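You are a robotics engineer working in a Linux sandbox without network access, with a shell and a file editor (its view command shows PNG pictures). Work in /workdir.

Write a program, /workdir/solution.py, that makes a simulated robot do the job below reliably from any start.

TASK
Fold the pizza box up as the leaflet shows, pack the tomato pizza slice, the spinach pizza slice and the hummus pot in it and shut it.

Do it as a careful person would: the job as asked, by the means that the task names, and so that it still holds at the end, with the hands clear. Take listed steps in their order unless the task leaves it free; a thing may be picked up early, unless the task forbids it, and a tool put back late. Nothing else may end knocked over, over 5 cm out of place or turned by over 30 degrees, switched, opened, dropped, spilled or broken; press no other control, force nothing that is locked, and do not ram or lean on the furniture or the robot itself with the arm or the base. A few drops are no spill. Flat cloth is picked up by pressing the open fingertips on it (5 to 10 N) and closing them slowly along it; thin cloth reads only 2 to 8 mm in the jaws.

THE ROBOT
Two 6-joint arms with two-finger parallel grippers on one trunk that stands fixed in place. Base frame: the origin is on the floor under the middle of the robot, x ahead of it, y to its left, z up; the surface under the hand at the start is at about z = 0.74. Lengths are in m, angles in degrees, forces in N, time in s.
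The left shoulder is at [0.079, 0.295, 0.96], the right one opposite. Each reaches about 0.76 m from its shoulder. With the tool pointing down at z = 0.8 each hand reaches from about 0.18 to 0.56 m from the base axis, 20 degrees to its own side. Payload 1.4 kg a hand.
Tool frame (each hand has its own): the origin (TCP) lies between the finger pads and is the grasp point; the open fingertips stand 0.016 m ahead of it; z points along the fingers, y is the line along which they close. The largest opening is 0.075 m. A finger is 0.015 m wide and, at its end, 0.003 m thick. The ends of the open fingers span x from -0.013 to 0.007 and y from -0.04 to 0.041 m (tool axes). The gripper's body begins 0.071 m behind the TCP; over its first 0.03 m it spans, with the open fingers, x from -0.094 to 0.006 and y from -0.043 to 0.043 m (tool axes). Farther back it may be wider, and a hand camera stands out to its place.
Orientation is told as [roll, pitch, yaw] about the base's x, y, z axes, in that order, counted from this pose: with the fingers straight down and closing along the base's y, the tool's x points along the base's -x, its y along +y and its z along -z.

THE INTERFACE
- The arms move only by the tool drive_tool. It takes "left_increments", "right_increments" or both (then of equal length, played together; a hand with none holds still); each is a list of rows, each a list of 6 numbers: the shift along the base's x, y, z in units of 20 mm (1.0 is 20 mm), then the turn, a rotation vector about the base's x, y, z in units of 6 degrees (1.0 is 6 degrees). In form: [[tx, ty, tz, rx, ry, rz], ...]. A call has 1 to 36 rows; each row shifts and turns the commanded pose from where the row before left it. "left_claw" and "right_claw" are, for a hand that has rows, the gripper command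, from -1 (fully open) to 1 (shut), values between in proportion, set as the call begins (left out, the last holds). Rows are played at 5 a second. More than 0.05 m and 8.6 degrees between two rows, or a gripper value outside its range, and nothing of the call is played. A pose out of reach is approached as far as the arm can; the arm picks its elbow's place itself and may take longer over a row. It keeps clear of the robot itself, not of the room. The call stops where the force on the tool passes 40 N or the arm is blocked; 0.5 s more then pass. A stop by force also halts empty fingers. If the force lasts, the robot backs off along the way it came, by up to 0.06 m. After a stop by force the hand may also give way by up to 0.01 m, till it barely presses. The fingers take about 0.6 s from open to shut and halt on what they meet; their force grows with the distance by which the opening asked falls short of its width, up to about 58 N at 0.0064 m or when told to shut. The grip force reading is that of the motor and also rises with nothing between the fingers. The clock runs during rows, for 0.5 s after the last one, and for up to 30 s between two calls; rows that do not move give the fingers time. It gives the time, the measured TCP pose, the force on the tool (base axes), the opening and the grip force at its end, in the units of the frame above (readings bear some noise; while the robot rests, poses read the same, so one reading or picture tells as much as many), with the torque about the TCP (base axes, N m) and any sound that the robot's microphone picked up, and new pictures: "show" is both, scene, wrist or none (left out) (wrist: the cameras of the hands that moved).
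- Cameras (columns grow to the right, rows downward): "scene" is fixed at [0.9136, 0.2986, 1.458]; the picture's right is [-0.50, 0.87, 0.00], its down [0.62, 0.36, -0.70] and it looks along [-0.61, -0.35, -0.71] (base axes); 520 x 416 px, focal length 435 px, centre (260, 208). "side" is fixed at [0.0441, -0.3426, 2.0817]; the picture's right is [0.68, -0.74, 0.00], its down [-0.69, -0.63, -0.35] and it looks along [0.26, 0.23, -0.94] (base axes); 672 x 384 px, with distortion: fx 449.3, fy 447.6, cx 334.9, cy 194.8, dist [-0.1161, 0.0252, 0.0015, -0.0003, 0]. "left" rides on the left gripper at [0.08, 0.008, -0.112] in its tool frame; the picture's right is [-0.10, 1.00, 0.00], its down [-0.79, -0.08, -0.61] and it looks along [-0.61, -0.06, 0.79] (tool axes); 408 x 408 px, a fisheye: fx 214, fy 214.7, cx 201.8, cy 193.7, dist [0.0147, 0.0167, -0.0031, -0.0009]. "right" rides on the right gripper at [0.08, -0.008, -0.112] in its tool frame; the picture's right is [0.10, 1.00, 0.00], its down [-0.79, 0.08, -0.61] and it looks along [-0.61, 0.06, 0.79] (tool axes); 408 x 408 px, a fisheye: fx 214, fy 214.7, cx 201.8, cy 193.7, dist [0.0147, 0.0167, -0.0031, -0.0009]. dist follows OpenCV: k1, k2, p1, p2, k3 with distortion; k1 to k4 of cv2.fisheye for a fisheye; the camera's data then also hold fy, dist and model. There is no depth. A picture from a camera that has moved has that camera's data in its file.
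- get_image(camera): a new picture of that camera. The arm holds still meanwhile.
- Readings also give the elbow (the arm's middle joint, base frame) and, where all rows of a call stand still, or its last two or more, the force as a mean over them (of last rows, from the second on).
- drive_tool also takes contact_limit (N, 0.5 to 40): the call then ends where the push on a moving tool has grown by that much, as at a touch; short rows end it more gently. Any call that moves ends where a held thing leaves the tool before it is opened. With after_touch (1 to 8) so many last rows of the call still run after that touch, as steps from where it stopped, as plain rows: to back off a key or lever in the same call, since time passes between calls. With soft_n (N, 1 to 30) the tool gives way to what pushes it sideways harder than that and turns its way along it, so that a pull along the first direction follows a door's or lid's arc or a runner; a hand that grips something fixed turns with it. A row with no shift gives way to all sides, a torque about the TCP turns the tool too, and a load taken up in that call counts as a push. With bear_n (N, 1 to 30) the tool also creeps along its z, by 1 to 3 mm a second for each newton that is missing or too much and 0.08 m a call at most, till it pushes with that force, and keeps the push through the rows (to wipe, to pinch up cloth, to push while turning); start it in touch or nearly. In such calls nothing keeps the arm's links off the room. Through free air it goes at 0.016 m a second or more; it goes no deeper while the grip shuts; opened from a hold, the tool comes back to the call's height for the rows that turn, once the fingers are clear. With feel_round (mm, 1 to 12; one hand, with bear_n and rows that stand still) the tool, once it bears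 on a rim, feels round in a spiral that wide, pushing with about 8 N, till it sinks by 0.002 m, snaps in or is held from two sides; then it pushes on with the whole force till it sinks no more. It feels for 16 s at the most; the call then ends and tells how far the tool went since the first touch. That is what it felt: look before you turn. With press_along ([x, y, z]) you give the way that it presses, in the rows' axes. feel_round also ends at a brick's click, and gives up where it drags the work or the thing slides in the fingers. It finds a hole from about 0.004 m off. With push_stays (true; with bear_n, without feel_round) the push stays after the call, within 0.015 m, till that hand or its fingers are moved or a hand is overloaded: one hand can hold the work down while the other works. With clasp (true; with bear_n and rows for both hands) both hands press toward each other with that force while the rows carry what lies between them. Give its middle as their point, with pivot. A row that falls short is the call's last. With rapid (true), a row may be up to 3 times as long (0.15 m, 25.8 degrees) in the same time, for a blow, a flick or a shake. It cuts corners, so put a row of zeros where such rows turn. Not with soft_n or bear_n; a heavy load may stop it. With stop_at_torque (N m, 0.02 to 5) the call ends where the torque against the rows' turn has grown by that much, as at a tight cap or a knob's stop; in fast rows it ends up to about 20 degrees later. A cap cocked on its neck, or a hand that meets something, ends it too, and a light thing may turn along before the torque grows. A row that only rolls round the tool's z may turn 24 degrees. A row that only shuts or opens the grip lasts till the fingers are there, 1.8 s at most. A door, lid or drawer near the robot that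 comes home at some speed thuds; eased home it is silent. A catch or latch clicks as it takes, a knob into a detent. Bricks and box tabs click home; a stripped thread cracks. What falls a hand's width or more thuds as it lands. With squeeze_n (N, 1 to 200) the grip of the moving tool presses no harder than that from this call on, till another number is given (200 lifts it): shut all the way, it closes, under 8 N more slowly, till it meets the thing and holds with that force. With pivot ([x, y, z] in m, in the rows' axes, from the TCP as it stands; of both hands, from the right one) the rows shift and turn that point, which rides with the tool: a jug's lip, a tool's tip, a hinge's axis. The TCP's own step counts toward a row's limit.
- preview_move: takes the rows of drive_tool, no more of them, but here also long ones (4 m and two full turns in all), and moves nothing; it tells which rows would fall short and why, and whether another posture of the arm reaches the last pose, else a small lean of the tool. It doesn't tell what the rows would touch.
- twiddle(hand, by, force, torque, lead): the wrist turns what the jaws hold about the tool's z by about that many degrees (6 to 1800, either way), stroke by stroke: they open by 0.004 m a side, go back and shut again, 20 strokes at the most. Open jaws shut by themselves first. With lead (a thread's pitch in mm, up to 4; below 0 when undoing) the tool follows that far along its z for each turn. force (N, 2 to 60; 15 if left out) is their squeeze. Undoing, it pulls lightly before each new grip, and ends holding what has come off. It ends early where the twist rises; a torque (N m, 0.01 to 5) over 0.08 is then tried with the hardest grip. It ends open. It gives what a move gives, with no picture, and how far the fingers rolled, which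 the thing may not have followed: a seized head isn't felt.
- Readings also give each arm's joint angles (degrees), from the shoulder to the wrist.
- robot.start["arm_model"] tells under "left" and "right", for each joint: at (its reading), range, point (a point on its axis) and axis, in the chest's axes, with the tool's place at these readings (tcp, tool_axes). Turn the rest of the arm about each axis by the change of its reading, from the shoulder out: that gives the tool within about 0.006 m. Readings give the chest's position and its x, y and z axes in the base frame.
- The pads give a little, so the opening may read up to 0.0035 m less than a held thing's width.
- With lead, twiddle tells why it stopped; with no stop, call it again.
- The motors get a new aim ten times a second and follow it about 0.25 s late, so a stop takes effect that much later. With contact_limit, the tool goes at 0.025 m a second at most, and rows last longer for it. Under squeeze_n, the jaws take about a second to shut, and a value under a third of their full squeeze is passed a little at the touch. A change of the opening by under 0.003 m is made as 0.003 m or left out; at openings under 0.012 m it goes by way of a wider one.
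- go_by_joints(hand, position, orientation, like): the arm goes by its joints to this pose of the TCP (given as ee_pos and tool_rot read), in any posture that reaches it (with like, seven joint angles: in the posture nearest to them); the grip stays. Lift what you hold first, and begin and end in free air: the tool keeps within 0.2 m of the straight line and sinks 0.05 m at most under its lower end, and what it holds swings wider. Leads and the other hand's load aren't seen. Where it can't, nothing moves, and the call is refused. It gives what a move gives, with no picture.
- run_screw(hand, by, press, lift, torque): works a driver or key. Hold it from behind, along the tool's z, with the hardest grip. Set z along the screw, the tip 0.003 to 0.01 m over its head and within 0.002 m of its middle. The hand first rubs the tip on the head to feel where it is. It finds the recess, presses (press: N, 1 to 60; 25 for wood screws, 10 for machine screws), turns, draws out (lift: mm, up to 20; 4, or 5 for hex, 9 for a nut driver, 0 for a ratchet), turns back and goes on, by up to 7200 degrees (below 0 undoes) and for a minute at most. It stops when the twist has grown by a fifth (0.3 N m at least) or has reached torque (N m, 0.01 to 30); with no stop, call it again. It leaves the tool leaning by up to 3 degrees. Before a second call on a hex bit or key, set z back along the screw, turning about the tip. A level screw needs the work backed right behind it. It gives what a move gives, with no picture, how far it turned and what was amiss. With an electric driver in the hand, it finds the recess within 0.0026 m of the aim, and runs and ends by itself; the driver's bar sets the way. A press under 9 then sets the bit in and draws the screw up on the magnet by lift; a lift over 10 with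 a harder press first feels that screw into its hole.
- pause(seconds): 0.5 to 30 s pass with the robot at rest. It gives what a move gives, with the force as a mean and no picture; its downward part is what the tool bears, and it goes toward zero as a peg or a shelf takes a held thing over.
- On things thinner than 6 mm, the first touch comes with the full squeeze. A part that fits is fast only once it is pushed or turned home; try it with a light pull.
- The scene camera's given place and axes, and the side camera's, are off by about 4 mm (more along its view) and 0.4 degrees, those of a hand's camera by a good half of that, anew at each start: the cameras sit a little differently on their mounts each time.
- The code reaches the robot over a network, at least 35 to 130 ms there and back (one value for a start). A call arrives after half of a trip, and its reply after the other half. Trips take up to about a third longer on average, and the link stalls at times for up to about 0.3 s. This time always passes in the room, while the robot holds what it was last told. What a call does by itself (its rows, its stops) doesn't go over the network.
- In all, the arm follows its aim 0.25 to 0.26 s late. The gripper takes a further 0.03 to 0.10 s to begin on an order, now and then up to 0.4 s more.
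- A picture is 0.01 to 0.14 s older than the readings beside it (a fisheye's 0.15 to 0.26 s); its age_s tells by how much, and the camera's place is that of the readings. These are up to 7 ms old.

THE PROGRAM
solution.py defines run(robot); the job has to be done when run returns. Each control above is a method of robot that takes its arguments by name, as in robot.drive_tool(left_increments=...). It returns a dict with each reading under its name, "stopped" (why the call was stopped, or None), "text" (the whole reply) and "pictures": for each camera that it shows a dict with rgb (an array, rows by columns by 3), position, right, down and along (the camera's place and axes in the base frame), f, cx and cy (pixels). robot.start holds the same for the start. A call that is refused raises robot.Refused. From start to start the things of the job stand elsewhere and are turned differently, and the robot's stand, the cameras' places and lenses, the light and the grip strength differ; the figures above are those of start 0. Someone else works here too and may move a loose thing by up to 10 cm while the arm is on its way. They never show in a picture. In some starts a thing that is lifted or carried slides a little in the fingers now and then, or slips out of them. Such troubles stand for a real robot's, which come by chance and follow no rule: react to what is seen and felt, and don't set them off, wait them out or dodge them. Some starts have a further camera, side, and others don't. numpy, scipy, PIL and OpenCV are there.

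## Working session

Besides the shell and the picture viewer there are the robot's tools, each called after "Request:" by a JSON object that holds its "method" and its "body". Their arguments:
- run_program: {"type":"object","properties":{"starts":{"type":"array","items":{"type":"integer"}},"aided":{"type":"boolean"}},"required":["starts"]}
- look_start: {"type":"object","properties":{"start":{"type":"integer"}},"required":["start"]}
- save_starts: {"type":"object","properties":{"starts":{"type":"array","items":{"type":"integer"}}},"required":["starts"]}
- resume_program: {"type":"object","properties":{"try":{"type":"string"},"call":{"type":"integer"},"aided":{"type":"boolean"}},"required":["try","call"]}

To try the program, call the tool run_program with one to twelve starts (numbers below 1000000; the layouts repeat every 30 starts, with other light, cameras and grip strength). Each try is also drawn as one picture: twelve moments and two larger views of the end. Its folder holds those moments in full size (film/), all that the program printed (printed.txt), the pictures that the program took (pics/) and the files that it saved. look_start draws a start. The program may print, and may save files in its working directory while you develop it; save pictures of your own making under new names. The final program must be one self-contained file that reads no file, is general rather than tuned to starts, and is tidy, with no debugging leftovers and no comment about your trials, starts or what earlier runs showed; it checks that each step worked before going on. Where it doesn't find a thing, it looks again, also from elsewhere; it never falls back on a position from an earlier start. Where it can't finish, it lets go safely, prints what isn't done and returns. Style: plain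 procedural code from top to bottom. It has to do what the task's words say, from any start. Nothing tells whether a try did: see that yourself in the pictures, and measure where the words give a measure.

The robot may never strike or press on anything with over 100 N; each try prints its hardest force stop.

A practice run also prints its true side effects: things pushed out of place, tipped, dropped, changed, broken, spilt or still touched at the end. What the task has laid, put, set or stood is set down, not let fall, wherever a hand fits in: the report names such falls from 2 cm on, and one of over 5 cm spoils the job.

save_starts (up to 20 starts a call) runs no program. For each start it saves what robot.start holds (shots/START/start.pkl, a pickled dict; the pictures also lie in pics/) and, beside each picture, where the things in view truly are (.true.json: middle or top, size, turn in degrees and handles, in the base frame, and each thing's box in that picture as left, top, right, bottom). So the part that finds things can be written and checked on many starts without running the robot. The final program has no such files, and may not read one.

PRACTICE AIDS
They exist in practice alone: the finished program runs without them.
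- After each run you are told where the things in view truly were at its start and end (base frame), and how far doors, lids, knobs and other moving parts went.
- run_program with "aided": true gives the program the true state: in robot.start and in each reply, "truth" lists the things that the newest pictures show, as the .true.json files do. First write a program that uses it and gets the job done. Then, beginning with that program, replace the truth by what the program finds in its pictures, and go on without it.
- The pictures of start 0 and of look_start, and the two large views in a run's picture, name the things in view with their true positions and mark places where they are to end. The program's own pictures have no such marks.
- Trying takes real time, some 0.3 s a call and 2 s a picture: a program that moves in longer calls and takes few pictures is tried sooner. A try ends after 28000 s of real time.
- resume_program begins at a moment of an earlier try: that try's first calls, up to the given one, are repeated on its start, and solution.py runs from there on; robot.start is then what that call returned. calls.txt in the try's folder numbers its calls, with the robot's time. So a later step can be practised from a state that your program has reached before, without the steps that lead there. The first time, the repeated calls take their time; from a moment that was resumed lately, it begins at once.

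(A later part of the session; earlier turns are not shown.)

```bash
cd /workdir && sed -n 1,250p src/b_track.py
```

```text
from a_geom import *


# ---------------------------------------------------------------- fitting the box to pictures

def edge_samples(step=0.005):
    """Points along the blank's cut edges and creases: panel, panel beyond (-1: none), place, direction, outward."""
    rows, names = [], list(PANELS)
    for number, name in enumerate(names):
        outline = PANELS[name][3]
        for a, b in zip(outline, np.roll(outline, -1, 0)):
            length, along = np.linalg.norm(b - a), unit(b - a)
            out = np.array([along[1], -along[0]])
            count = int(length / step) if length > 0.008 else 0
            for point in a + (b - a) * (np.arange(count)[:, None] + 0.5) / max(count, 1):
                beyond = [k for k, other in enumerate(names) if inside(PANELS[other][3], point + out * 0.0005)]
                if not beyond or PANELS[names[beyond[0]]][0] == name:
                    rows.append([number, beyond[0] if beyond else -1, *point, MID, *along, 0, *out, 0])
    rows = np.array(rows)
    return rows[:, 0].astype(int), rows[:, 1].astype(int), rows[:, 2:5], rows[:, 5:8], rows[:, 8:11]


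def panel_bounds():
    """Each panel's outline as six half planes."""
    bounds = np.tile([0.0, 0.0, -1.0], (len(PANELS), 6, 1))
    for number, (_, _, _, outline) in enumerate(PANELS.values()):
        corners = outline if len(outline) <= 6 else outline[[0, 1, 2, -3, -2, -1]]
        for k, (a, b) in enumerate(zip(corners, np.roll(corners, -1, 0))):
            out = unit([b[1] - a[1], a[0] - b[0]])
            bounds[number, k] = [*out, -out @ a]
    return bounds


def chain(name):
    return [] if name == "floor" else chain(PANELS[name][0]) + [name]


EDGE_PANEL, EDGE_BEYOND, EDGE_POINT, EDGE_ALONG, EDGE_OUT = edge_samples()
EDGES = np.arange(len(EDGE_PANEL))
BOUNDS = panel_bounds()
MOVED_BY = np.array([[hinge in chain(name) for hinge in HINGES] for name in PANELS])


def edges_moved_by(names):
    return MOVED_BY[EDGE_PANEL][:, [HINGES.index(name) for name in names]].any(1)


def placed_panels(box, angles):
    return box @ np.array(list(panel_poses(angles).values()))


def panel_hits(panels, eye, points):
    """For each panel and each ray from the eye through a point: how far along it meets the panel (1 is at the point)."""
    start = np.einsum("pji,pj->pi", panels[:, :3, :3], eye - panels[:, :3, 3])
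    ray = (points - eye) @ panels[:, :3, :3]
    t = (np.where(start[:, 2] > MID, CARD, 0.0) - start[:, 2])[:, None] / (ray[..., 2] + 1e-12)
    spot = start[:, None, :2] + t[..., None] * ray[..., :2]
    within = (spot @ BOUNDS[:, :, :2].transpose(0, 2, 1) + BOUNDS[:, None, :, 2]).max(2) < 0
    return np.where(within & (t > 0), t, np.inf)


def dot(a, b):
    return (a * b).sum(-1, keepdims=True)


def edges_from(eye, panels, index):
    """The edge points in sight of an eye: numbers, places, directions, the way off the panel, which border on the table."""
    own, beyond = EDGE_PANEL[index], EDGE_BEYOND[index]
    crease = (beyond >= 0)[:, None]
    R, R2 = panels[own, :3, :3], panels[beyond, :3, :3]
    point, along, out, onward = (np.einsum("nij,nj->ni", M, v[index]) for M, v in
                                 ((R, EDGE_POINT), (R, EDGE_ALONG), (R, EDGE_OUT), (R2, EDGE_OUT)))
    point += panels[own, :3, 3]
    sight = eye - point
    face, face2 = R[:, :, 2] * np.sign(dot(sight, R[:, :, 2])), R2[:, :, 2] * np.sign(dot(sight, R2[:, :, 2]))
    aside = np.cross(along, sight)
    aside *= np.sign(dot(aside, out)) / (np.sqrt(dot(aside, aside)) + 1e-12)
    both_faces = crease & (dot(aside, onward) > 0)
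    near, far = (np.isinf(panel_hits(panels, eye, point + aside * d)).all(0) for d in (0.0025, 0.006))
    bare = near & far & ~both_faces[:, 0]
    cut = np.where(dot(sight, out) < 0, face, -face * bare[:, None])
    point += MID * np.where(both_faces, (face + face2) / np.maximum(1 + dot(face, face2), 1), np.where(crease, aside, cut))
    hits = panel_hits(panels, eye, point)
    hits[own, np.arange(len(own))] = hits[np.where(beyond < 0, own, beyond), np.arange(len(own))] = np.inf
    seen = (hits.min(0) > 1 - 0.002 / np.sqrt(dot(sight, sight))[:, 0]) & ((near == far) | both_faces[:, 0])
    return [a[seen] for a in (index, point, along, aside, bare)]


def visible_edges(view, panels, index):
    """The edge points within a picture: numbers, places, pixels, normals, weights, and which border on the table."""
    picture = view["picture"]
    index, point, along, aside, bare = edges_from(view["pose"][:3, 3], panels, index)
    local = apply(inverse(view["pose"]), np.stack([point, point + along * 0.001, point + aside * 0.001]))
    pixel, ahead, beside = project(picture, local)
    tangent = ahead - pixel
    length = np.sqrt(dot(tangent, tangent)) + 1e-9
    normal = tangent[:, ::-1] * [1, -1] / length
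    normal *= np.where(dot(normal, beside - pixel) < 0, -1, 1)
    seen = (pixel > 4).all(1) & (pixel < np.array(picture["rgb"].shape[1::-1]) - 5).all(1) & (local[0, :, 2] > 0.01)
    return [a[seen] for a in (index, point, pixel, normal, np.minimum(1.0, length[:, 0] * 1.5), bare)]


def make_view(picture, camera, centre, covariance):
    """A picture with its camera's pose, how unsure that is, and maps of brightness, brownness and what isn't the robot."""
    rgb = picture["rgb"].astype(np.float32)
    soft = cv2.GaussianBlur(rgb, (0, 0), 1.2) + 3
    low, high = np.percentile(soft[..., 2], [80, 97])
    white = np.median(soft[(soft[..., 2] >= low) & (soft[..., 2] <= high)], 0)
    shade = np.log(soft / white)
    brown = shade[..., 0] - shade[..., 2]
    dark = (shade[..., 0] < -2.2) | (shade[..., 0] < -0.85) & (brown < 0.05 - 0.3 * shade[..., 0])
    dark = cv2.morphologyEx(dark.astype(np.uint8), cv2.MORPH_OPEN, np.ones((3, 3), np.uint8))
    return {"picture": picture, "pose": camera, "centre": centre, "covariance": covariance, "shade": shade, "brown": brown,
            "light": np.log(cv2.GaussianBlur(0.4 * rgb[..., 1] + 0.6 * rgb[..., 2], (0, 0), 0.6) + 20),
            "free": 1 - cv2.dilate(dark, np.ones((3, 3), np.uint8)).astype(np.float32)}


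def edge_strength(view, pixel, normal, bare, reach):
    """How much of an edge there is at each half pixel across the edge points, and where that can be told."""
    steps = np.arange(-reach - 2, reach + 2.01, 0.5)
    line = pixel[:, None] + steps[None, :, None] * normal[:, None]
    along = 1.5 * normal[:, None, ::-1] * [1, -1]
    light = sum(sample(view["light"], line + k * along) for k in (-1, 0, 1)) / 3
    free = sample(view["free"], line) > 0.9
    free = free[:, :-8] & free[:, 8:] & free[:, 4:-4]
    step = light[:, 6:-2] - light[:, 2:-6]
    furrow = np.minimum(light[:, :-8], light[:, 8:]) - light[:, 4:-4]
    return np.where(bare[:, None], step / 0.16, np.maximum(np.abs(step), 2 * furrow) / 0.09) * free, free, steps[4:-4]


def edge_support(views, box, angles, index=EDGES, reach=1.0):
    """For each of these edge points, summed over the views: the weight with which it is found, and is to be seen."""
    found, due = np.zeros((2, len(EDGES)))
    panels = placed_panels(box, angles)
    for view in views:
        seen, _, pixel, normal, weight, bare = visible_edges(view, panels, index)
        if len(seen):
            strength, free, _ = edge_strength(view, pixel, normal, bare, reach)
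            weight = weight * free.all(1) * np.where(bare, 1.0, 0.6)
            found[seen] += weight * np.clip(strength.max(1) * 1.5 - 0.5, 0, 1)
            due[seen] += weight
    return found, due


def match_edges(view, panels, index, reach):
    """Look for the card's edge across each visible edge point."""
    index, point, pixel, normal, weight, bare = visible_edges(view, panels, index)
    keep = bare | (reach < 7)
    index, point, pixel, normal, weight, bare = (a[keep] for a in (index, point, pixel, normal, weight, bare))
    if len(index) == 0:
        return index, point, pixel, normal, weight
    strength, _, steps = edge_strength(view, pixel, normal, bare, reach)
    peak = (strength[:, 1:-1] >= np.maximum(strength[:, :-2], strength[:, 2:])) & (strength[:, :-2] * strength[:, 2:] > 0)
    j = 1 + np.argmax(peak * np.minimum(strength, 2.5)[:, 1:-1] * np.exp(-0.6 * (steps[1:-1] / reach) ** 2), 1)
    i = np.arange(len(j))
    a, b, c = strength[i, j - 1], strength[i, j], strength[i, j + 1]
    shift = steps[j] + 0.5 * np.clip(0.5 * (a - c) / (a - 2 * b + c - 1e-9), -1, 1)
    good = peak[i, j - 1] & (b > 0.6)
    local = np.einsum("nji,nj->ni", panels[EDGE_PANEL[index], :3, :3], point - panels[EDGE_PANEL[index], :3, 3])
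    return [a[good] for a in (index, local, pixel + shift[:, None] * normal, normal, weight * np.where(bare, 1.0, 0.4))]


def pixel_slopes(picture, back, point, normal):
    """The points' pixels, and how fast these move along the normals as the points move in space."""
    pixels = project(picture, apply(back, point + np.vstack([np.zeros(3), np.eye(3) * 1e-4])[:, None]))
    return pixels[0], dot(pixels[1:] - pixels[0], normal)[..., 0].T / 1e-4


def fit_box(views, box, angles, box_spread, angle_spread, reaches, index=EDGES):
    """Adjust the box's pose, its fold angles and the cameras' poses till the card's edges match the pictures."""
    size = 6 + len(HINGES)
    prior = np.zeros((size + 6 * len(views),) * 2)
    prior[:size, :size] = np.diag(np.r_[box_spread, [angle_spread[name] for name in HINGES]] ** -2.0)
    for k, view in enumerate(views):
        prior[size + 6 * k:size + 6 * k + 6, size + 6 * k:size + 6 * k + 6] = np.linalg.inv(view["covariance"])
    angles, moved = dict(angles), np.zeros(len(prior))
    for reach in reaches:
        matches = [match_edges(view, placed_panels(box, angles), index, reach) for view in views]
        for _ in range(3):
            panels = placed_panels(box, angles)
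            information, pull = prior.copy(), prior @ moved
            for k, (view, (seen, local, found, normal, weight)) in enumerate(zip(views, matches)):
                point = np.einsum("nij,nj->ni", panels[EDGE_PANEL[seen], :3, :3], local) + panels[EDGE_PANEL[seen], :3, 3]
                pixel, slope = pixel_slopes(view["picture"], inverse(view["pose"]), point, normal)
                J = np.zeros((len(seen), len(prior)))
                J[:, :3], J[:, 3:6] = slope, np.radians(np.cross(point - box[:3, 3], slope))
                moment = np.cross(point, slope)
                for j, name in enumerate(HINGES):
                    axis, crease = panels[j + 1, :3, :3] @ PANELS[name][2], apply(panels[j + 1], PANELS[name][1])
                    J[:, 6 + j] = np.radians(moment @ axis + slope @ np.cross(crease, axis)) * MOVED_BY[EDGE_PANEL[seen], j]
                J[:, size + 6 * k:size + 6 * k + 6] = -np.c_[slope, np.radians(np.cross(point - view["centre"], slope))]
                error = dot(pixel - found, normal)[:, 0]
                weight = 0.3 * weight / (max(0.6, reach / 5) ** 2 + error ** 2)
                information += J.T @ (J * weight[:, None])
                pull += J.T @ (weight * error)
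            step = -np.linalg.solve(information, pull)
            moved += step
            box = pose(step[:3]) @ about(box[:3, 3], step[3:6]) @ box
            for j, name in enumerate(HINGES):
                angles[name] += step[6 + j]
            for view, d in zip(views, step[size:].reshape(-1, 6)):
                view["pose"] = pose(d[:3]) @ about(view["centre"], d[3:]) @ view["pose"]
    return box, angles, np.sqrt(np.diag(np.linalg.inv(information)))


def scan_angles(views, box, tries, index, reach):
    """How well the pictures bear out each of these sets of angles."""
    supports = [edge_support(views, box, angles, index, reach) for angles in tries]
    return np.array([found.sum() - 0.45 * due.sum() for found, due in supports])


def seen_at(view, image, points):
    return sample(image, project(view["picture"], apply(inverse(view["pose"]), points)))


def best_places(score, T, reach, step, spins, count=1):
    """Try a pose shifted over a square grid and turned about its z; score(places, axes) rates the tries."""
    shifts = np.arange(-np.round(reach / step), np.round(reach / step) + 1) * step
    places = apply(T, np.stack(np.meshgrid(shifts, shifts, [0.0]), -1).reshape(-1, 3))
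    axes = [T[:3, :3] @ turn([0, 0, spin]) for spin in spins]
    scores, found = np.array([score(places[:, None], R) for R in axes]), []
    for _ in range(count):
        j, k = np.unravel_index(scores.argmax(), scores.shape)
        found.append((scores[j, k], pose(places[k], axes[j])))
        scores[max(0, j - 2):j + 3, np.linalg.norm(places - places[k], axis=1) < 2.5 * step] = -np.inf
    return found


def search_box(views, box, angles, reach, spin):
    """The place on the table, within a reach and a turn of this one, where the box's outline best parts card from table."""
    probes = []
    for view in views:
        _, point, _, aside, bare = edges_from(view["pose"][:3, 3], placed_panels(box, angles), EDGES[::3])
        out = aside[bare] @ box[:3, :3] * [1, 1, 0]
        card = np.clip((view["brown"] - 0.14) / 0.16, 0, 1)
        probes.append((view, apply(inverse(box), point[bare]), out / (np.sqrt(dot(out, out)) + 1e-9),
                       card * view["free"], (1 - card) * view["free"]))

    def scorer(gap):
        return lambda places, R: sum((seen_at(view, card, places + (point - gap * out) @ R.T)
                                      * seen_at(view, table, places + (point + gap * out) @ R.T)).sum(1)
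                                     for view, point, out, card, table in probes)

    rough = best_places(scorer(0.015), box, reach, 0.02, np.arange(-spin, spin + 1, 7.5), 5)
    return max((best_places(scorer(0.007), T, 0.018, 0.006, np.arange(-8, 9, 2))[0] for _, T in rough), key=lambda p: p[0])[1]


FINGER_OUTLINE = [
    [(8.3, -39.1, 11.3), (7.7, -44.0, -14.0), (8.1, -52.3, -34.8), (7.9, -59.2, -51.3), (8.1, -59.2, -69.3)],
    [(-35.2, -37.4, -32.9), (-16.0, -36.4, -4.7), (6.2, -35.8, 12.0)],
```

```bash
cd /workdir && cat src/e_place.py src/i_main.py
```

```text
from d_see import *


# ---------------------------------------------------------------- holding the box and sliding it to where it can be worked on

TRUNK = 0.187                                          # m: the least x for any part of a hand; more when it bears down
FOLLOWS = 0.8                                          # the share of a drag under the fingertips that the blank goes along


def press_down(hand, u, v, axes, press, jaws=0):
    """Set the fingertips on a flat part of the box and bear down on it."""
    approach(hand, spot((u, v, 95), axes), jaws=jaws, squeeze_n=200)
    look(hand)
    move(hand, spot((u, v, 15), axes))
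    settle(hand, spot((u, v, 15), axes), 2)
    move(hand, spot((u, v, 4.5), axes), step=0.004, push=(0, 0, 0))
    follow(hand, [spot((u, v, 4.5), axes)] * 4, (0, 0, -press / 2))
    brace(hand, (0, 0, -press))
    if np.linalg.norm(where(hand) - (u, v, 4)) > 20:
        raise Halted("the hand did not come down on the box")


def brace(hand, force):
    lean_on(hand, wrench(true_pose(hand), TIP, force))


def let_up(hand, height=100):
    T = true_pose(hand)
    follow(hand, [T] * 4 + [raised(T, 3), raised(T, 8)])
    move(hand, lifted(T, height))


def park(hand, **options):
    goal = over_table(0.3, 0.25 if hand == "left" else -0.28, 0.98, 15)
    if np.linalg.norm(true_pose(hand)[:3, 3] - goal[:3, 3]) > 0.02:
        approach(hand, goal, 225 if world["angles"]["back"] > 20 else 130, **options)
    if world[hand]["adrift"]:
        restart_command(hand)


def hand_points(jaws):
    """Points on the outside of a hand, in the tool's frame."""
    side = np.array([(7, jaws / 2 + 3, 16), (7, jaws / 2 + 24, -55), (7, 43, -100), (-94, 43, -100), (-94, 43, -65), (-8, jaws / 2 + 3, 16)])
    points = np.vstack([*np.linspace(side, np.roll(side, 1, 0), 6, endpoint=False), (92, 20, -100), (92, 20, -125), (-44, 40, -170), (-44, 45, -220)])
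    return np.vstack([points, points * [1, -1, 1]]) / 1000


def clearance(things, points):
    """How many mm these points keep from the other things and from the wall."""
    return 1000 * min(things.query(points, distance_upper_bound=0.05)[0].min(), 0.05, points[:, 1].min() - world["wall"])


# For each stage: the best place for the box (x, y, heading), a point of it that the table has to bear,
# and the hands' hardest poses there (hand, fingertips, yaw, lean, tilt, jaws).
STATIONS = {
    "start": ((0.38, -0.135, 8), (-104, 0), [
        ("right", (-114, 0, 0), 90, 0, 0, 50), ("right", (-110, 0, 20), 90, 0, -42, 50), ("right", (-112, -35, 5), 90, 28, 0, 75),
        ("left", (0, 60, 3), 0, -35, 12, 0), ("left", (0, 60, 95), 0, -35, 12, 0)]),
    "sides": ((0.38, -0.135, 8), (-60, 50), [
        ("right", (121, 0, 0), 90, 0, 0, 62), ("right", (121, 0, 95), 90, 0, 0, 62),
        ("right", (0, 166, 0), 0, 0, 0, 62), ("right", (0, 166, 95), 0, 0, 0, 62),
        ("right", (118, -35, 5), 90, 28, 0, 75), ("right", (-91, 0, 30), 90, 0, 0, 40), ("left", (-45, 50, 3), 0, -35, 0, 0)]),
    "ears": ((0.38, -0.135, 8), (-50, 0), [
        ("right", (88, 122, 31), -75, 0, 0, 50), ("right", (88, 122, 100), -75, 0, 0, 50), ("right", (100, -122, 100), 90, 0, 0, 50),
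        ("right", (-92, -111, 31), -90, 0, 0, 50), ("right", (-100, 111, 100), 100, 0, 0, 50), ("right", (77, 36, 31), 72, 0, 0, 0),
        ("left", (55, 172, 3), 0, -42, 0, 0)]),
    "front": ((0.38, -0.135, 8), (-45, 80), [
        ("left", (-10, 197, 2), 0, -30, 0, 0), ("left", (-10, 131, 4), 0, 12, 15, 0), ("left", (-10, 104, 35), 0, -40, 15, 75),
        ("left", (-10, 68, 25), 0, 0, 15, 36), ("left", (-10, 78, 100), 0, 0, 15, 36), ("left", (-10, 110, 105), 0, 5, 15, 36),
        ("left", (0, 78, 90), -90, -8, 0, 60), ("right", (-10, -35, 3), 0, 17, 0, 0)]),
    "near wing": ((0.38, -0.05, 6), (-104, -220), [
        ("right", (-105, -220, 18), 90, 0, -42, 42), ("right", (-107, -220, 0), 90, 0, 0, 42), ("right", (-107, -220, 95), 90, 0, 0, 42)]),
    "lid": ((0.38, -0.05, 6), (-75, -220), [
        ("right", (112, -220, 0), 90, 0, 0, 54), ("right", (112, -220, 95), 90, 0, 0, 54),
        ("right", (0, -309, 0), 0, 0, 0, 75), ("right", (-100, -187, 5), 90, 12, 0, 75), ("right", (-54, -304, 80), 0, 15, 30, 66),
        ("right", (-20, -57, 215), 0, -22, 30, 0), ("right", (-20, -210, 160), 0, -52, 30, 0),
        ("left", (0, -58, 3), 0, -20, 0, 0), ("left", (0, -58, 95), 0, -20, 0, 0), ("left", (0, -10, 3), 0, -27, 8, 0)]),
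    "pack": ((0.38, -0.05, 6), (-70, 0), [
        ("left", (-27, -37, 5), 0, 0, 21, 55), ("left", (-27, -37, 75), 0, 0, 7, 55), ("left", (53, -4, 5), 0, 0, 23, 60),
        ("left", (53, -4, 75), 0, 0, 23, 60)]),
    "shut": ((0.38, -0.05, 6), (-70, 0), [
        ("right", (0, -272, 205), 0, 15, 0, 0), ("right", (0, -246, 87), 0, 26, 0, 0), ("right", (0, -138, 90), 0, 45, 0, 75),
        ("right", (0, -38, 48), 0, 10, 0, 75), ("left", (0, 110, 38), 0, -33, 8, 0), ("left", (0, 70, 70), 0, -20, 8, 0)]),
}


def station_cost(stage, box, things, enough):
    """How ill a place for the box suits a stage: too near to things, the wall or the table's edge, or out of reach."""
    _, borne, poses = STATIONS[stage]
    edges, now = box_points(box), box_points(world["box"])
    short = [10 - clearance(things, edges), 1000 * (edges[:, 0].max() - world["far limit"]),
             12 - 1000 * (apply(box, mm(*borne, 0))[0] - world["near edge"]),
             min(6, clearance(things, now)) - clearance(things, np.vstack([box_points(T) for T in between(world["box"], box, 0.02, 6)]))]
    cost = (np.maximum(0, short) ** 2).sum() / 2
    for hand, point, yaw, lean, tilt, jaws in poses:
        if cost < enough:
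            T = spot(point, facing(yaw, lean, tilt), frame=box)
            points = apply(T, hand_points(jaws))
            cost += max(0, 10 - clearance(things, points), 1000 * (TRUNK - points[points[:, 2] < 0.88, 0].min(initial=1)) + 30 * (point[2] < 4)) ** 2 / 2
            cost += min(100, max(0, 4 - joint_room(hand, T)) ** 2)
    return cost


def choose_station(stage):
    """The place for the box that suits a stage best; where it stands, unless another is clearly better."""
    best, things, scale = STATIONS[stage][0], obstacles(), (0.025, 0.035, 7)
    spins = np.arange(-6, 5) * 4.0 if wall_stands() else heading(world["box"]) - best[2]
    steps = np.stack(np.meshgrid(np.arange(-6, 10) * 0.01, np.arange(-12, 10) * 0.0125, spins), -1).reshape(-1, 3)
    chosen = world["box"]
    steps = np.vstack([steps, np.r_[chosen[:2, 3], heading(chosen)] - best])
    costs = ((steps / scale)[:, :2 + wall_stands()] ** 2).sum(1)
    least = 0.8 * costs[-1] + station_cost(stage, chosen, things, np.inf) - 3
    for k in np.argsort(costs):
        if costs[k] < least:
            x, y, angle = best + steps[k]
            box = pose([x, y, TABLE], turn([0, 0, angle]))
            cost = costs[k] + station_cost(stage, box, things, least - costs[k])
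            if cost < least:
                chosen, least = box, cost
    return chosen


def wall_stands():
    return world["angles"]["near side"] > 70


def carry_box(goal):
    """Pinch the near side wall and take the box to another place."""
    def at(z):
        return spot((-91.5 - 36 * cosd(world["angles"]["near side"]), 0, z), facing(90))

    approach("right", at(90), jaws=40, squeeze_n=200)
    look("right")
    move("right", at(31), step=0.01)
    settle("right", at(30), 2)
    follow("right", [at(30)] * 5, jaws=0, squeeze_n=40)
    grip = inverse(world["box"]) @ true_pose("right")
    try:
        follow("right", [T @ grip for T in between(world["box"], goal, 0.008, 2.5)])
        settle("right", goal @ grip, 2)
    finally:
        world["box"] = level(true_pose("right") @ inverse(grip))
    stay("right", 3, jaws=40, squeeze_n=200)
    move("right", lifted(true_pose("right"), 110))
    look("right", *world["cameras"], shift=0.008)


def slide_blank(goal):
    """Slide the flat blank along under the fingertips; it follows them only in part, and does not turn."""
    press_down("right", -20, -25, facing(0, 0, 12), 8)
    T, way = true_pose("right"), (goal - world["box"])[:3, 3]
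    follow("right", between(T, pose(way / FOLLOWS) @ T, 0.003), 3.3 * unit(way) @ world["box"][:3, :3] - [0, 0, 8], fade=1)
    world["box"] = level(pose((true_pose("right") - T)[:3, 3] * FOLLOWS) @ world["box"])
    let_up("right", 130)
    look("right", *world["cameras"], shift=0.005 + 0.3 * np.linalg.norm(way))


def place_box(stage):
    for _ in range(4):
        goal = choose_station(stage)
        if np.linalg.norm(pose_error(goal, world["box"]) * [1, 1, 1, 0.2, 0.2, 0.2]) < 0.008:
            break
        park("left")
        (carry_box if wall_stands() else slide_blank)(goal)
from h_shut import *


# ---------------------------------------------------------------- the job

def clear_hands():
    """Let go of the box, and take both hands up and away."""
    for hand in HANDS:
        stay(hand, 4, jaws=opening(hand) + 12 if opening(hand) > 1 else None, squeeze_n=200)
    for hand in sorted(HANDS, key=lambda hand: -true_pose(hand)[2, 3]):
        if where(hand)[2] < 200:
            move(hand, true_pose(hand) @ pose([0, 0, -0.04]))
        park(hand)


def look_all_round():
    """See how the box stands, from one place after another."""
    for x, y in ((0.3, 0.12), (0.36, 0.04), (0.26, 0.2)):
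        move("left", over_table(x, y, 0.98, 15), jaws=WIDEST, step=0.03)
        try:
            look("left", "right", *world["cameras"], shift=0.15)
            return
        except Halted:
            pass
    raise NotDone("the box was lost from sight")


def until_done(step, failure, tries=4):
    """A step does what is still missing of it, and tells whether it is then seen to be done."""
    for _ in range(tries):
        try:
            if step():
                return
        except Halted:
            clear_hands()
            look_all_round()
    raise NotDone(failure)


def run(robot):
    start_arms(robot)
    try:
        survey()
        until_done(raise_near_side, "the near side wall is not up")
        until_done(raise_far_side, "the far side wall is not up")
        until_done(fold_ears, "the ears are not folded in")
        until_done(fold_front, "the front wall is not rolled over and latched")
        until_done(raise_lid_parts, "the lid's wings and flap are not up")
        until_done(stand_back, "the back wall is not up")
        until_done(pack_next, "not all of the food is packed", 12)
        until_done(shut_lid, "the lid is not shut")
    except (NotDone, Halted, robot.Refused) as trouble:
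        print("Not done:", trouble)
    clear_hands()
```

```bash
cd /workdir && cat src/g_pack.py; cat tmp/refit.py tmp/show.py tmp/s.sh tmp/o.sh
```

```text
from f_fold import *


# ---------------------------------------------------------------- packing the food

PAD = (0, 0, 7)                                        # mm: the point between the pads that takes the middle of a piece
HOME = mm(380, 130, 740)                               # where the left hand picks things up most easily
PLACES = {TOMATO: (-27, -37), SPINACH: (-27, 29), POT: (53, -4)}
BAYS = {TOMATO: ((-88, -77), (32, -6)), SPINACH: ((-88, -20), (32, 69)), POT: ((20, -77), (88, 69)), "all": ((-88, -77), (88, 69))}


def width(name):
    return FOOD_SIZE[name][0] * 1000


def foot(name, T, spin=0.0):
    """The frame under the middle of a piece; x runs along a slice."""
    return T @ pose([0, 0, -FOOD_SIZE[name][2]], turn([0, 0, 90 + spin]))


def foot_like(name, frame):
    """The frame under a piece as it was last seen, turned as nearly like this one as its shape allows."""
    spin = heading(frame) - heading(foot(name, world["food"][name]))
    return foot(name, world["food"][name], spin if name == POT else 180 * np.round(spin / 180))


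def holding(frame, tilt, z=0.0):
    return spot((0, 0, 10 + z), facing(tilt=tilt), PAD, frame)


def leeway(hand, T, jaws, things):
    """How much room a pose leaves: mm from other things and the trunk, and degrees in the joints, also a little higher."""
    points = apply(T, hand_points(jaws))
    room = min(clearance(things, points) - 4, 1000 * (points[points[:, 2] < 0.88, 0].min(initial=1) - TRUNK))
    for height in (0, 60):
        room = room if room < 0 else min(room, joint_room(hand, raised(T, height)) - 3)
    return room


def choose_grip(name, T, things):
    """The best way to take a piece that lies so, and to set it into the box: its leeway, frame and tilt."""
    place = world["box"] @ pose(mm(*PLACES[name], 2.6))
    tilts = [tilt for tilt in ((23, 27, 31) if name == POT else range(0, 36, 7)) if joint_room("left", holding(place, tilt, 60)) > 3]
    grips = [(leeway("left", holding(foot(name, T, spin), tilt), width(name) + 18, things), foot(name, T, spin), tilt)
             for spin in range(0, 360, 15 if name == POT else 180) for tilt in tilts]
    return max(grips, key=lambda grip: grip[0] if grip[0] < 0 else 20 + min(grip[0], 14) - abs(grip[2] - 10) / 5, default=(-90, T, 0))


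def seek(name):
    """Look for a piece of food from one place after another."""
    world["food"].pop(name, None)
    for x, y, tilt, yaw in LOOKOUTS:
        approach("left", over_table(x, y, 0.98, tilt, yaw), jaws=WIDEST, squeeze_n=200)
        views = [take_view(camera) for camera in ("left", *world["cameras"])]
        if find_food(name, views):
            carve(views[0])
            return
    raise NotDone(f"the {name} was not found")


def see_food(name, hand, reach=0.13):
    """Find a piece anew from where the hand is. Gives whether it still lies where it was thought to."""
    before, view = world["food"][name], take_view(hand)
    if not any(find_food(name, [view], before, r) for r in sorted({reach, 0.13})):
        seek(name)
        return False
    carve(view)
    now = world["food"][name]
    return np.linalg.norm((now - before)[:2, 3]) < 0.02 and (name == POT or abs(now[:3, 0] @ before[:3, 0]) > cosd(15))


def touch_down(hand, T, press):
    """Lower the tool from close above till it bears lightly. Gives by how many mm it stays above the pose."""
    move(hand, T, step=0.005, push=(0, 0, 0))
    high = (true_pose(hand) - T)[2, 3] * 1000
    for _ in range(4):
        follow(hand, [raised(T, high - z) for z in (1, 2, 2, 2)], (0, 0, -press))
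        before, high = high, (true_pose(hand) - T)[2, 3] * 1000
        if before - high < 3:
            break
    print(f"touch {high:.1f} after {_ + 1}")
    return high


def way_in(name, things):
    """The shortest clear way over the table to where a piece can be picked up, or None."""
    T = world["food"][name]
    least = min(8, clearance(things, food_rim(name, T)) - 1)
    home = np.degrees(np.arctan2(*(HOME - T[:3, 3])[1::-1]))
    for length in (0.02, 0.04, 0.06, 0.09, 0.12, 0.16, 0.2):
        for bearing in (0, 25, -25, 50, -50, 80, -80, 120, -120, 180):
            goal = pose([*length * ray(home + bearing), 0]) @ T
            if (clearance(things, np.vstack([food_rim(name, P) for P in between(T, goal, 0.01)])) >= least
                    and goal[0, 3] > world["near edge"] + 0.05 and choose_grip(name, goal, things)[0] > 5):
                return (goal - T)[:3, 3]
    return None


def draw_in(name):
    """Slide a piece, under the lightly pressing fingertips, toward where it can be picked up."""
    def at(z):
        T = world["food"][name]
        return spot(along * np.sign(T[:3, 1] @ axis) * T[:3, 1] + (0, 0, z), axes, (7 * (axes[2, 0] < -0.1), 0, 16), pose(T[:3, 3]))

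    things, axis, touches = obstacles(name), world["food"][name][:3, 1], []
    way = way_in(name, things)
    way = 0.03 * unit((HOME - world["food"][name][:3, 3]) * [1, 1, 0]) if way is None else way
    for hand in HANDS:
        bearing = np.degrees(np.arctan2(*(world["food"][name][:2, 3] - world[hand]["points"][0, :2])[::-1]))
        for along, tilt, spin in product((0, 12, -12) if name == POT else (0, 18, -18, 36, -36), range(10, 51, 8), (0, 90, -90)):
            axes = turn([0, 0, bearing]) @ facing(tilt=tilt) @ turn([0, 0, spin])
            room = min(10, leeway(hand, at(0), 0, things), leeway(hand, pose(way) @ at(0), 0, things) + 4)
            touches.append((room - 30 * (room < 0) - abs(along) / 12 - tilt / 20 - abs(spin) / 45 - 3 * (hand == "right"), hand, along, axes))
    _, hand, along, axes = max(touches, key=lambda touch: touch[0])
    park(OTHER[hand])
    approach(hand, at(60), 105 if hand == "left" else 200, jaws=0, squeeze_n=200)
    if see_food(name, hand):
        move(hand, at(14))
        settle(hand, at(14), 2)
        peek(hand, f"above {hand} along {along} way {way * 1000} tip {apply(true_pose(hand), mm(7, 0, 16)) * 1000} true {DEV['things'].get(name, {}).get('centre')}")
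        touch_down(hand, at(0), 3)
        peek(hand, f"down tip {apply(true_pose(hand), mm(7, 0, 16)) * 1000}")
        T, follows = true_pose(hand), 0.94 if name == POT else 0.66
        way = unit(way) * min(np.linalg.norm(way) / follows, 0.09 if name == POT else 0.055)
        follow(hand, between(T, pose(way) @ T, 0.003), 1.5 * unit(way) @ world["box"][:3, :3] - [0, 0, 3], fade=1)
        world["food"][name] = pose((true_pose(hand) - T)[:3, 3] * [follows, follows, 0]) @ world["food"][name]
        peek(hand, f"dragged tip {apply(true_pose(hand), mm(7, 0, 16)) * 1000} true {DEV['things'].get(name, {}).get('centre')}")
        let_up(hand, 80)
        see_food(name, hand)
    park("right")


def pick(name, frame, tilt):
    """Take a piece by its sides. Gives its pose in the frame under the fingers, or None."""
    approach("left", holding(frame, tilt, 60), jaws=width(name) + 18, squeeze_n=200)
    for z, reach in ((32, 0.13), (27, 0.024)):
        if not see_food(name, "left", reach):
            return None
        frame = foot_like(name, frame)
        move("left", holding(frame, tilt, z), step=0.01)
        settle("left", holding(frame, tilt, z), 1.5)
    for astray in (0.0035 if name == POT else 0.008, 0.007 if name == POT else 0.014):
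        high = touch_down("left", holding(frame, tilt), 1.5)
        if high > 7:
            break
        correct("left", raised(true_pose("left"), -high), true_joints("left"))
        find_food(name, [take_view("left")], world["food"][name], 0.024)
        frame = foot_like(name, frame)
        off = (frame[:3, 3] - apply(true_pose("left"), mm(*PAD))) @ frame[:3, :3]
        peek("left", f"high {high:.1f} off {off[:2] * 1000}")
        if abs(off[0]) < astray and abs(off[1]) < astray + 0.003:
            if shut_on(name):
                return pose([off[0], 0, 0]) @ inverse(frame) @ world["food"][name]
            break
        move("left", raised(true_pose("left"), 9), holding(frame, tilt, 9), step=0.006)
        settle("left", holding(frame, tilt, 9))
    stay("left", 3, jaws=width(name) + 18, squeeze_n=200)
    move("left", lifted(true_pose("left"), 60))
    return None


def holds(name):
    return -12 < opening("left") - width(name) < 3


def shut_on(name):
    for _ in range(3):
        if opening("left") > width(name) + 1:
            stay("left", 6, jaws=0, squeeze_n=5 if name == POT else 3.5)
    peek("left", "shut")
    return holds(name)


def place_for(name):
    """Where in the box a piece goes: its usual place, or a little farther from what is packed already."""
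    outline = apply(inverse(foot(name, pose())), food_rim(name, pose()))[:, :2] * 1000
    outline = np.vstack([outline, [(x, side * (width(name) / 2 + 8)) for x in (-8, 8) for side in (-1, 1)]])
    shifts = np.stack(np.meshgrid(*[np.arange(-6.0, 7)] * 2), -1).reshape(-1, 2)
    points = (shifts + PLACES[name])[:, None] + outline
    others = np.vstack([[1, 1, 0]] + [food_rim(other, T) for other, T in world["packed"].items()])[:, :2] * 1000
    room = np.min([cKDTree(others).query(points)[0], 86 - np.abs(points[..., 0]), 73 - np.abs(points[..., 1] + 3)], 0).min(1)
    return shifts[np.argmax(np.minimum(room, 6) - 0.15 * np.linalg.norm(shifts, axis=1))] + PLACES[name]


def lower(T):
    """Lower the left hand in stages till it, or what it holds, bears. Gives by how many mm it stays above the pose."""
    for z in (22, 7):
        move("left", raised(T, z), step=0.008)
        if (true_pose("left") - T)[2, 3] * 1000 > z + 7:
            return (true_pose("left") - T)[2, 3] * 1000
        settle("left", raised(T, z), 1.2)
    return touch_down("left", T, 1.5)


def set_down(name, T):
    """Lower the held piece and let go, unless it comes to rest too high. Gives by how many mm it did."""
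    high = lower(T)
    peek("left", f"set {high:.1f}")
    if high < 11:
        stay("left", 4, jaws=width(name) + 7, squeeze_n=200)
    move("left", raised(true_pose("left"), 65 - high), step=0.012)
    return high


def carry(name, goal):
    """Take the held piece to a pose, no higher than the things on the way require."""
    things, load = obstacles(name), np.vstack([hand_points(60), RING * 0.055 + mm(*TIP), RING * 0.03 + mm(*TIP)])
    for height in (66, 100, 130):
        ends = lifted(true_pose("left"), height), lifted(goal, height)
        if clearance(things, np.vstack([apply(T, load) for T in between(*ends, 0.015, 10)])) > 9:
            break
    move("left", *ends, goal, step=0.015)


def put(name, tilt, seat):
    """Lay the held piece in the box; if it then lies too far along, take it as before and set it right. Gives whether it lies there."""
    def under():
        return world["box"] @ pose(mm(*place, 2.6) - [seat[0, 3], 0, 0])

    place = place_for(name)
    carry(name, holding(under(), tilt, 62))
    views = look("left")
    frame = true_pose("left") @ inverse(holding(pose(), tilt))
    T, score = search_food(views[:1], name, frame @ seat, 0.024, 0)
    print("in hand", (inverse(frame) @ T)[:2, 3] * 1000, round(score, 2), "was", round(seat[0, 3] * 1000, 1), "to", place)
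    if score > 0.45 and abs((inverse(frame) @ T)[1, 3]) < 0.005:
        seat[0, 3] = (inverse(frame) @ T)[0, 3]
    for tries_left in range(4, -1, -1):
        if not holds(name):
            return False
        high = set_down(name, holding(under(), tilt))
        if high >= 11:
            seat[0, 3] += np.sign(place[0]) * (0.007 if high > 28 else -0.005)
            continue
        world["food"][name] = under() @ seat
        review()
        astray = world["packed"].get(name, pose())[:2, 3] * 1000 - place
        if name not in world["packed"] or abs(astray[0]) < 4 + 3 * lies_well(name) or abs(astray[1]) > 8 or not tries_left:
            return True
        approach("left", holding(under(), tilt, 62), jaws=width(name) + 10, squeeze_n=200)
        look("left")
        world["food"][name] = world["box"] @ world["packed"].pop(name)
        if lower(holding(under(), tilt)) < 7:
            shut_on(name)
        move("left", raised(true_pose("left"), 22), step=0.008)
        seat[0, 3] += astray[0] / 1000
    return False


def fetch(name):
    """Bring a piece within reach, pick it up and lay it in the box; put it back if that fails with the piece in hand."""
    for attempt in range(8):
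        rating, frame, tilt = choose_grip(name, world["food"][name], obstacles(name))
        print("grip", round(rating, 1), frame[:2, 3] * 1000, round(heading(frame)), tilt)
        seat = pick(name, frame, tilt) if rating > 0 and attempt % 4 < 3 else draw_in(name)
        if seat is not None:
            back = true_pose("left")
            try:
                return put(name, tilt, seat)
            finally:
                if holds(name):
                    carry(name, raised(back, 40))
                    set_down(name, back)
    return False


def review():
    """See how the pieces lie in the box."""
    approach("left", spot((-10, 0, 110), facing(tilt=12)), jaws=WIDEST, squeeze_n=200)
    views = look("left")
    for name in PLACES:
        T = world["box"] @ world["packed"].pop(name) if name in world["packed"] else world["food"].get(name)
        if T is not None and in_box(T):
            world["food"].pop(name, None)
            if any(find_food(name, views, T, reach) for reach in (0.024, 0.1)) and in_box(world["food"][name]):
                world["packed"][name] = inverse(world["box"]) @ world["food"].pop(name)
                print(name[0], world["packed"][name][:2, 3] * 1000, round(heading(world["packed"][name])))


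def lies_well(name):
    """Whether a piece is in the box, and leaves room for the pieces to come and for the lid's wings and flap."""
    if name not in world["packed"]:
        return False
    low, high = BAYS["all" if len(world["packed"]) == len(PLACES) else name]
    rim = food_rim(name, world["packed"][name])[:, :2] * 1000
    return (rim > low).all() and (rim < high).all()


def hemmed_in(name):
    if name not in world["food"]:
        return False
    things = obstacles(name)
    return choose_grip(name, world["food"][name], things)[0] <= 0 and way_in(name, things) is None


def unpacked():
    return [name for name in PLACES if not lies_well(name)]


def pack_next():
    """Pack the first piece that is missing, unless another has to go out of its way first."""
    place_box("pack")
    park("right")
    name = min(unpacked(), key=lambda name: world["attempts"].count(name) // 2 + hemmed_in(name))
    world["attempts"].append(name)
    if name in world["packed"]:
        world["food"][name] = world["box"] @ world["packed"].pop(name)
    if name not in world["food"]:
        seek(name)
    if not fetch(name):
        seek(name)
        review()
    return not unpacked()
"""refit.py RUN k ... : redo logged looks with the present code"""
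import sys; sys.path.insert(0,'/workdir'); sys.path.insert(0,'/workdir/tmp')
from lib import *
import lib, show
def redo(l, edit=None):
    p=l['prior']; world.update(box=p['box'],angles=dict(p['angles']),doubts=dict(p['doubts']),play=dict(p['play']),cameras=p['cameras'])
    if edit: edit()
    n=len(l['views']); views=[fat(v) for v in l['given'][:n]]
    t=time.time(); box,angles,share=lib.fit_state(views,world['box'],l['kw'].get('shift',.002))
    E=inverse(l['true_box'])@box
    off={abbr(k):f"{angles[k]:.0f}/{v:.0f}" for k,v in l['true_angles'].items() if abs(angles[k]-v)>3 and k not in('top','inner')}
    print(f"{share:.2f} err {(E[:2,3]*1000).round(0)} {heading(E):.1f} {off} {time.time()-t:.1f}s")
    return views,box,angles
if __name__=='__main__':
    ims=[]
    for a in sys.argv[1:]:
        if '_' in a: L=pickle.load(open(f'/workdir/runs/{a}/log.pkl','rb')); continue
        views,box,angles=redo(L[int(a)]); ims+=[show.draw(v,box,angles) for v in views]
    show.sheet(ims)
"""show.py RUN k1 k2 ... : pictures of logged looks with the fitted (green) and true (red) edges"""
import sys; sys.path.insert(0,'/workdir')
from lib import *
from PIL import Image
def draw(v, box, angles, true=None, scale=2):
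    im=cv2.resize(v['picture']['rgb'],None,fx=scale,fy=scale,interpolation=cv2.INTER_CUBIC).copy()
    for A,col in ((true,(255,0,0)),(angles,(0,255,0))):
        if A is None: continue
        _,_,px,_,_,bare=visible_edges(v,placed_panels(box,A),EDGES)
        for p in px: cv2.circle(im,tuple(((p+.5)*scale-.5).round().astype(int).tolist()),1,col,-1)
    return im
def sheet(ims, cols=3, size=560):
    W=Image.new('RGB',(size*min(cols,len(ims)),size*((len(ims)+cols-1)//cols)))
    for k,i in enumerate(ims):
        i=Image.fromarray(i); i.thumbnail((size,size),Image.LANCZOS); W.paste(i,(size*(k%cols),size*(k//cols)))
    W.save('/workdir/tmp/m.png')
if __name__=='__main__':
    ims=[]
    for a in sys.argv[1:]:
        if '_' in a: L=pickle.load(open(f'/workdir/runs/{a}/log.pkl','rb')); continue
        l=L[int(a)]
        for v in l['views']: ims.append(draw(v,l['box'],l['angles'],{**l['angles'],**l['true_angles']}))
    sheet(ims)
#!/bin/bash
# s.sh RUN : one line per start
for d in $(ls -d /workdir/runs/$1_start* | sort -t t -k4 -n); do
  echo "$(basename $d): $(grep -E '^> |^ *! |DONE|Error|STOPPED' $d/out.txt | grep -v '^ *> clear' | sed -E -e 's/^> (raise_|fold_|stand_)?//' -e 's/ pizza slice//' -e 's/ +/ /g' -e 's/STOPPED stopped in row [0-9]+/STOP/' | cut -c1-75 | uniq | tr '\n' ';') $(tail -1 $d/out.txt | cut -c5-)"
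done
#!/bin/bash
# o.sh RUN_START [from] [to] [width]
d=$(ls -d /workdir/runs/*$1 | tail -1); sed -n "${2:-1},${3:-400}p" $d/out.txt | sed -E -e 's/ +/ /g' -e 's/\[ /[/g' -e 's/ \]/]/g' -e 's/\. / /g' -e 's/\.\]/]/g' -e 's/ box \[[^]]*\] -?[0-9]+//' | cut -c1-${4:-170}
```

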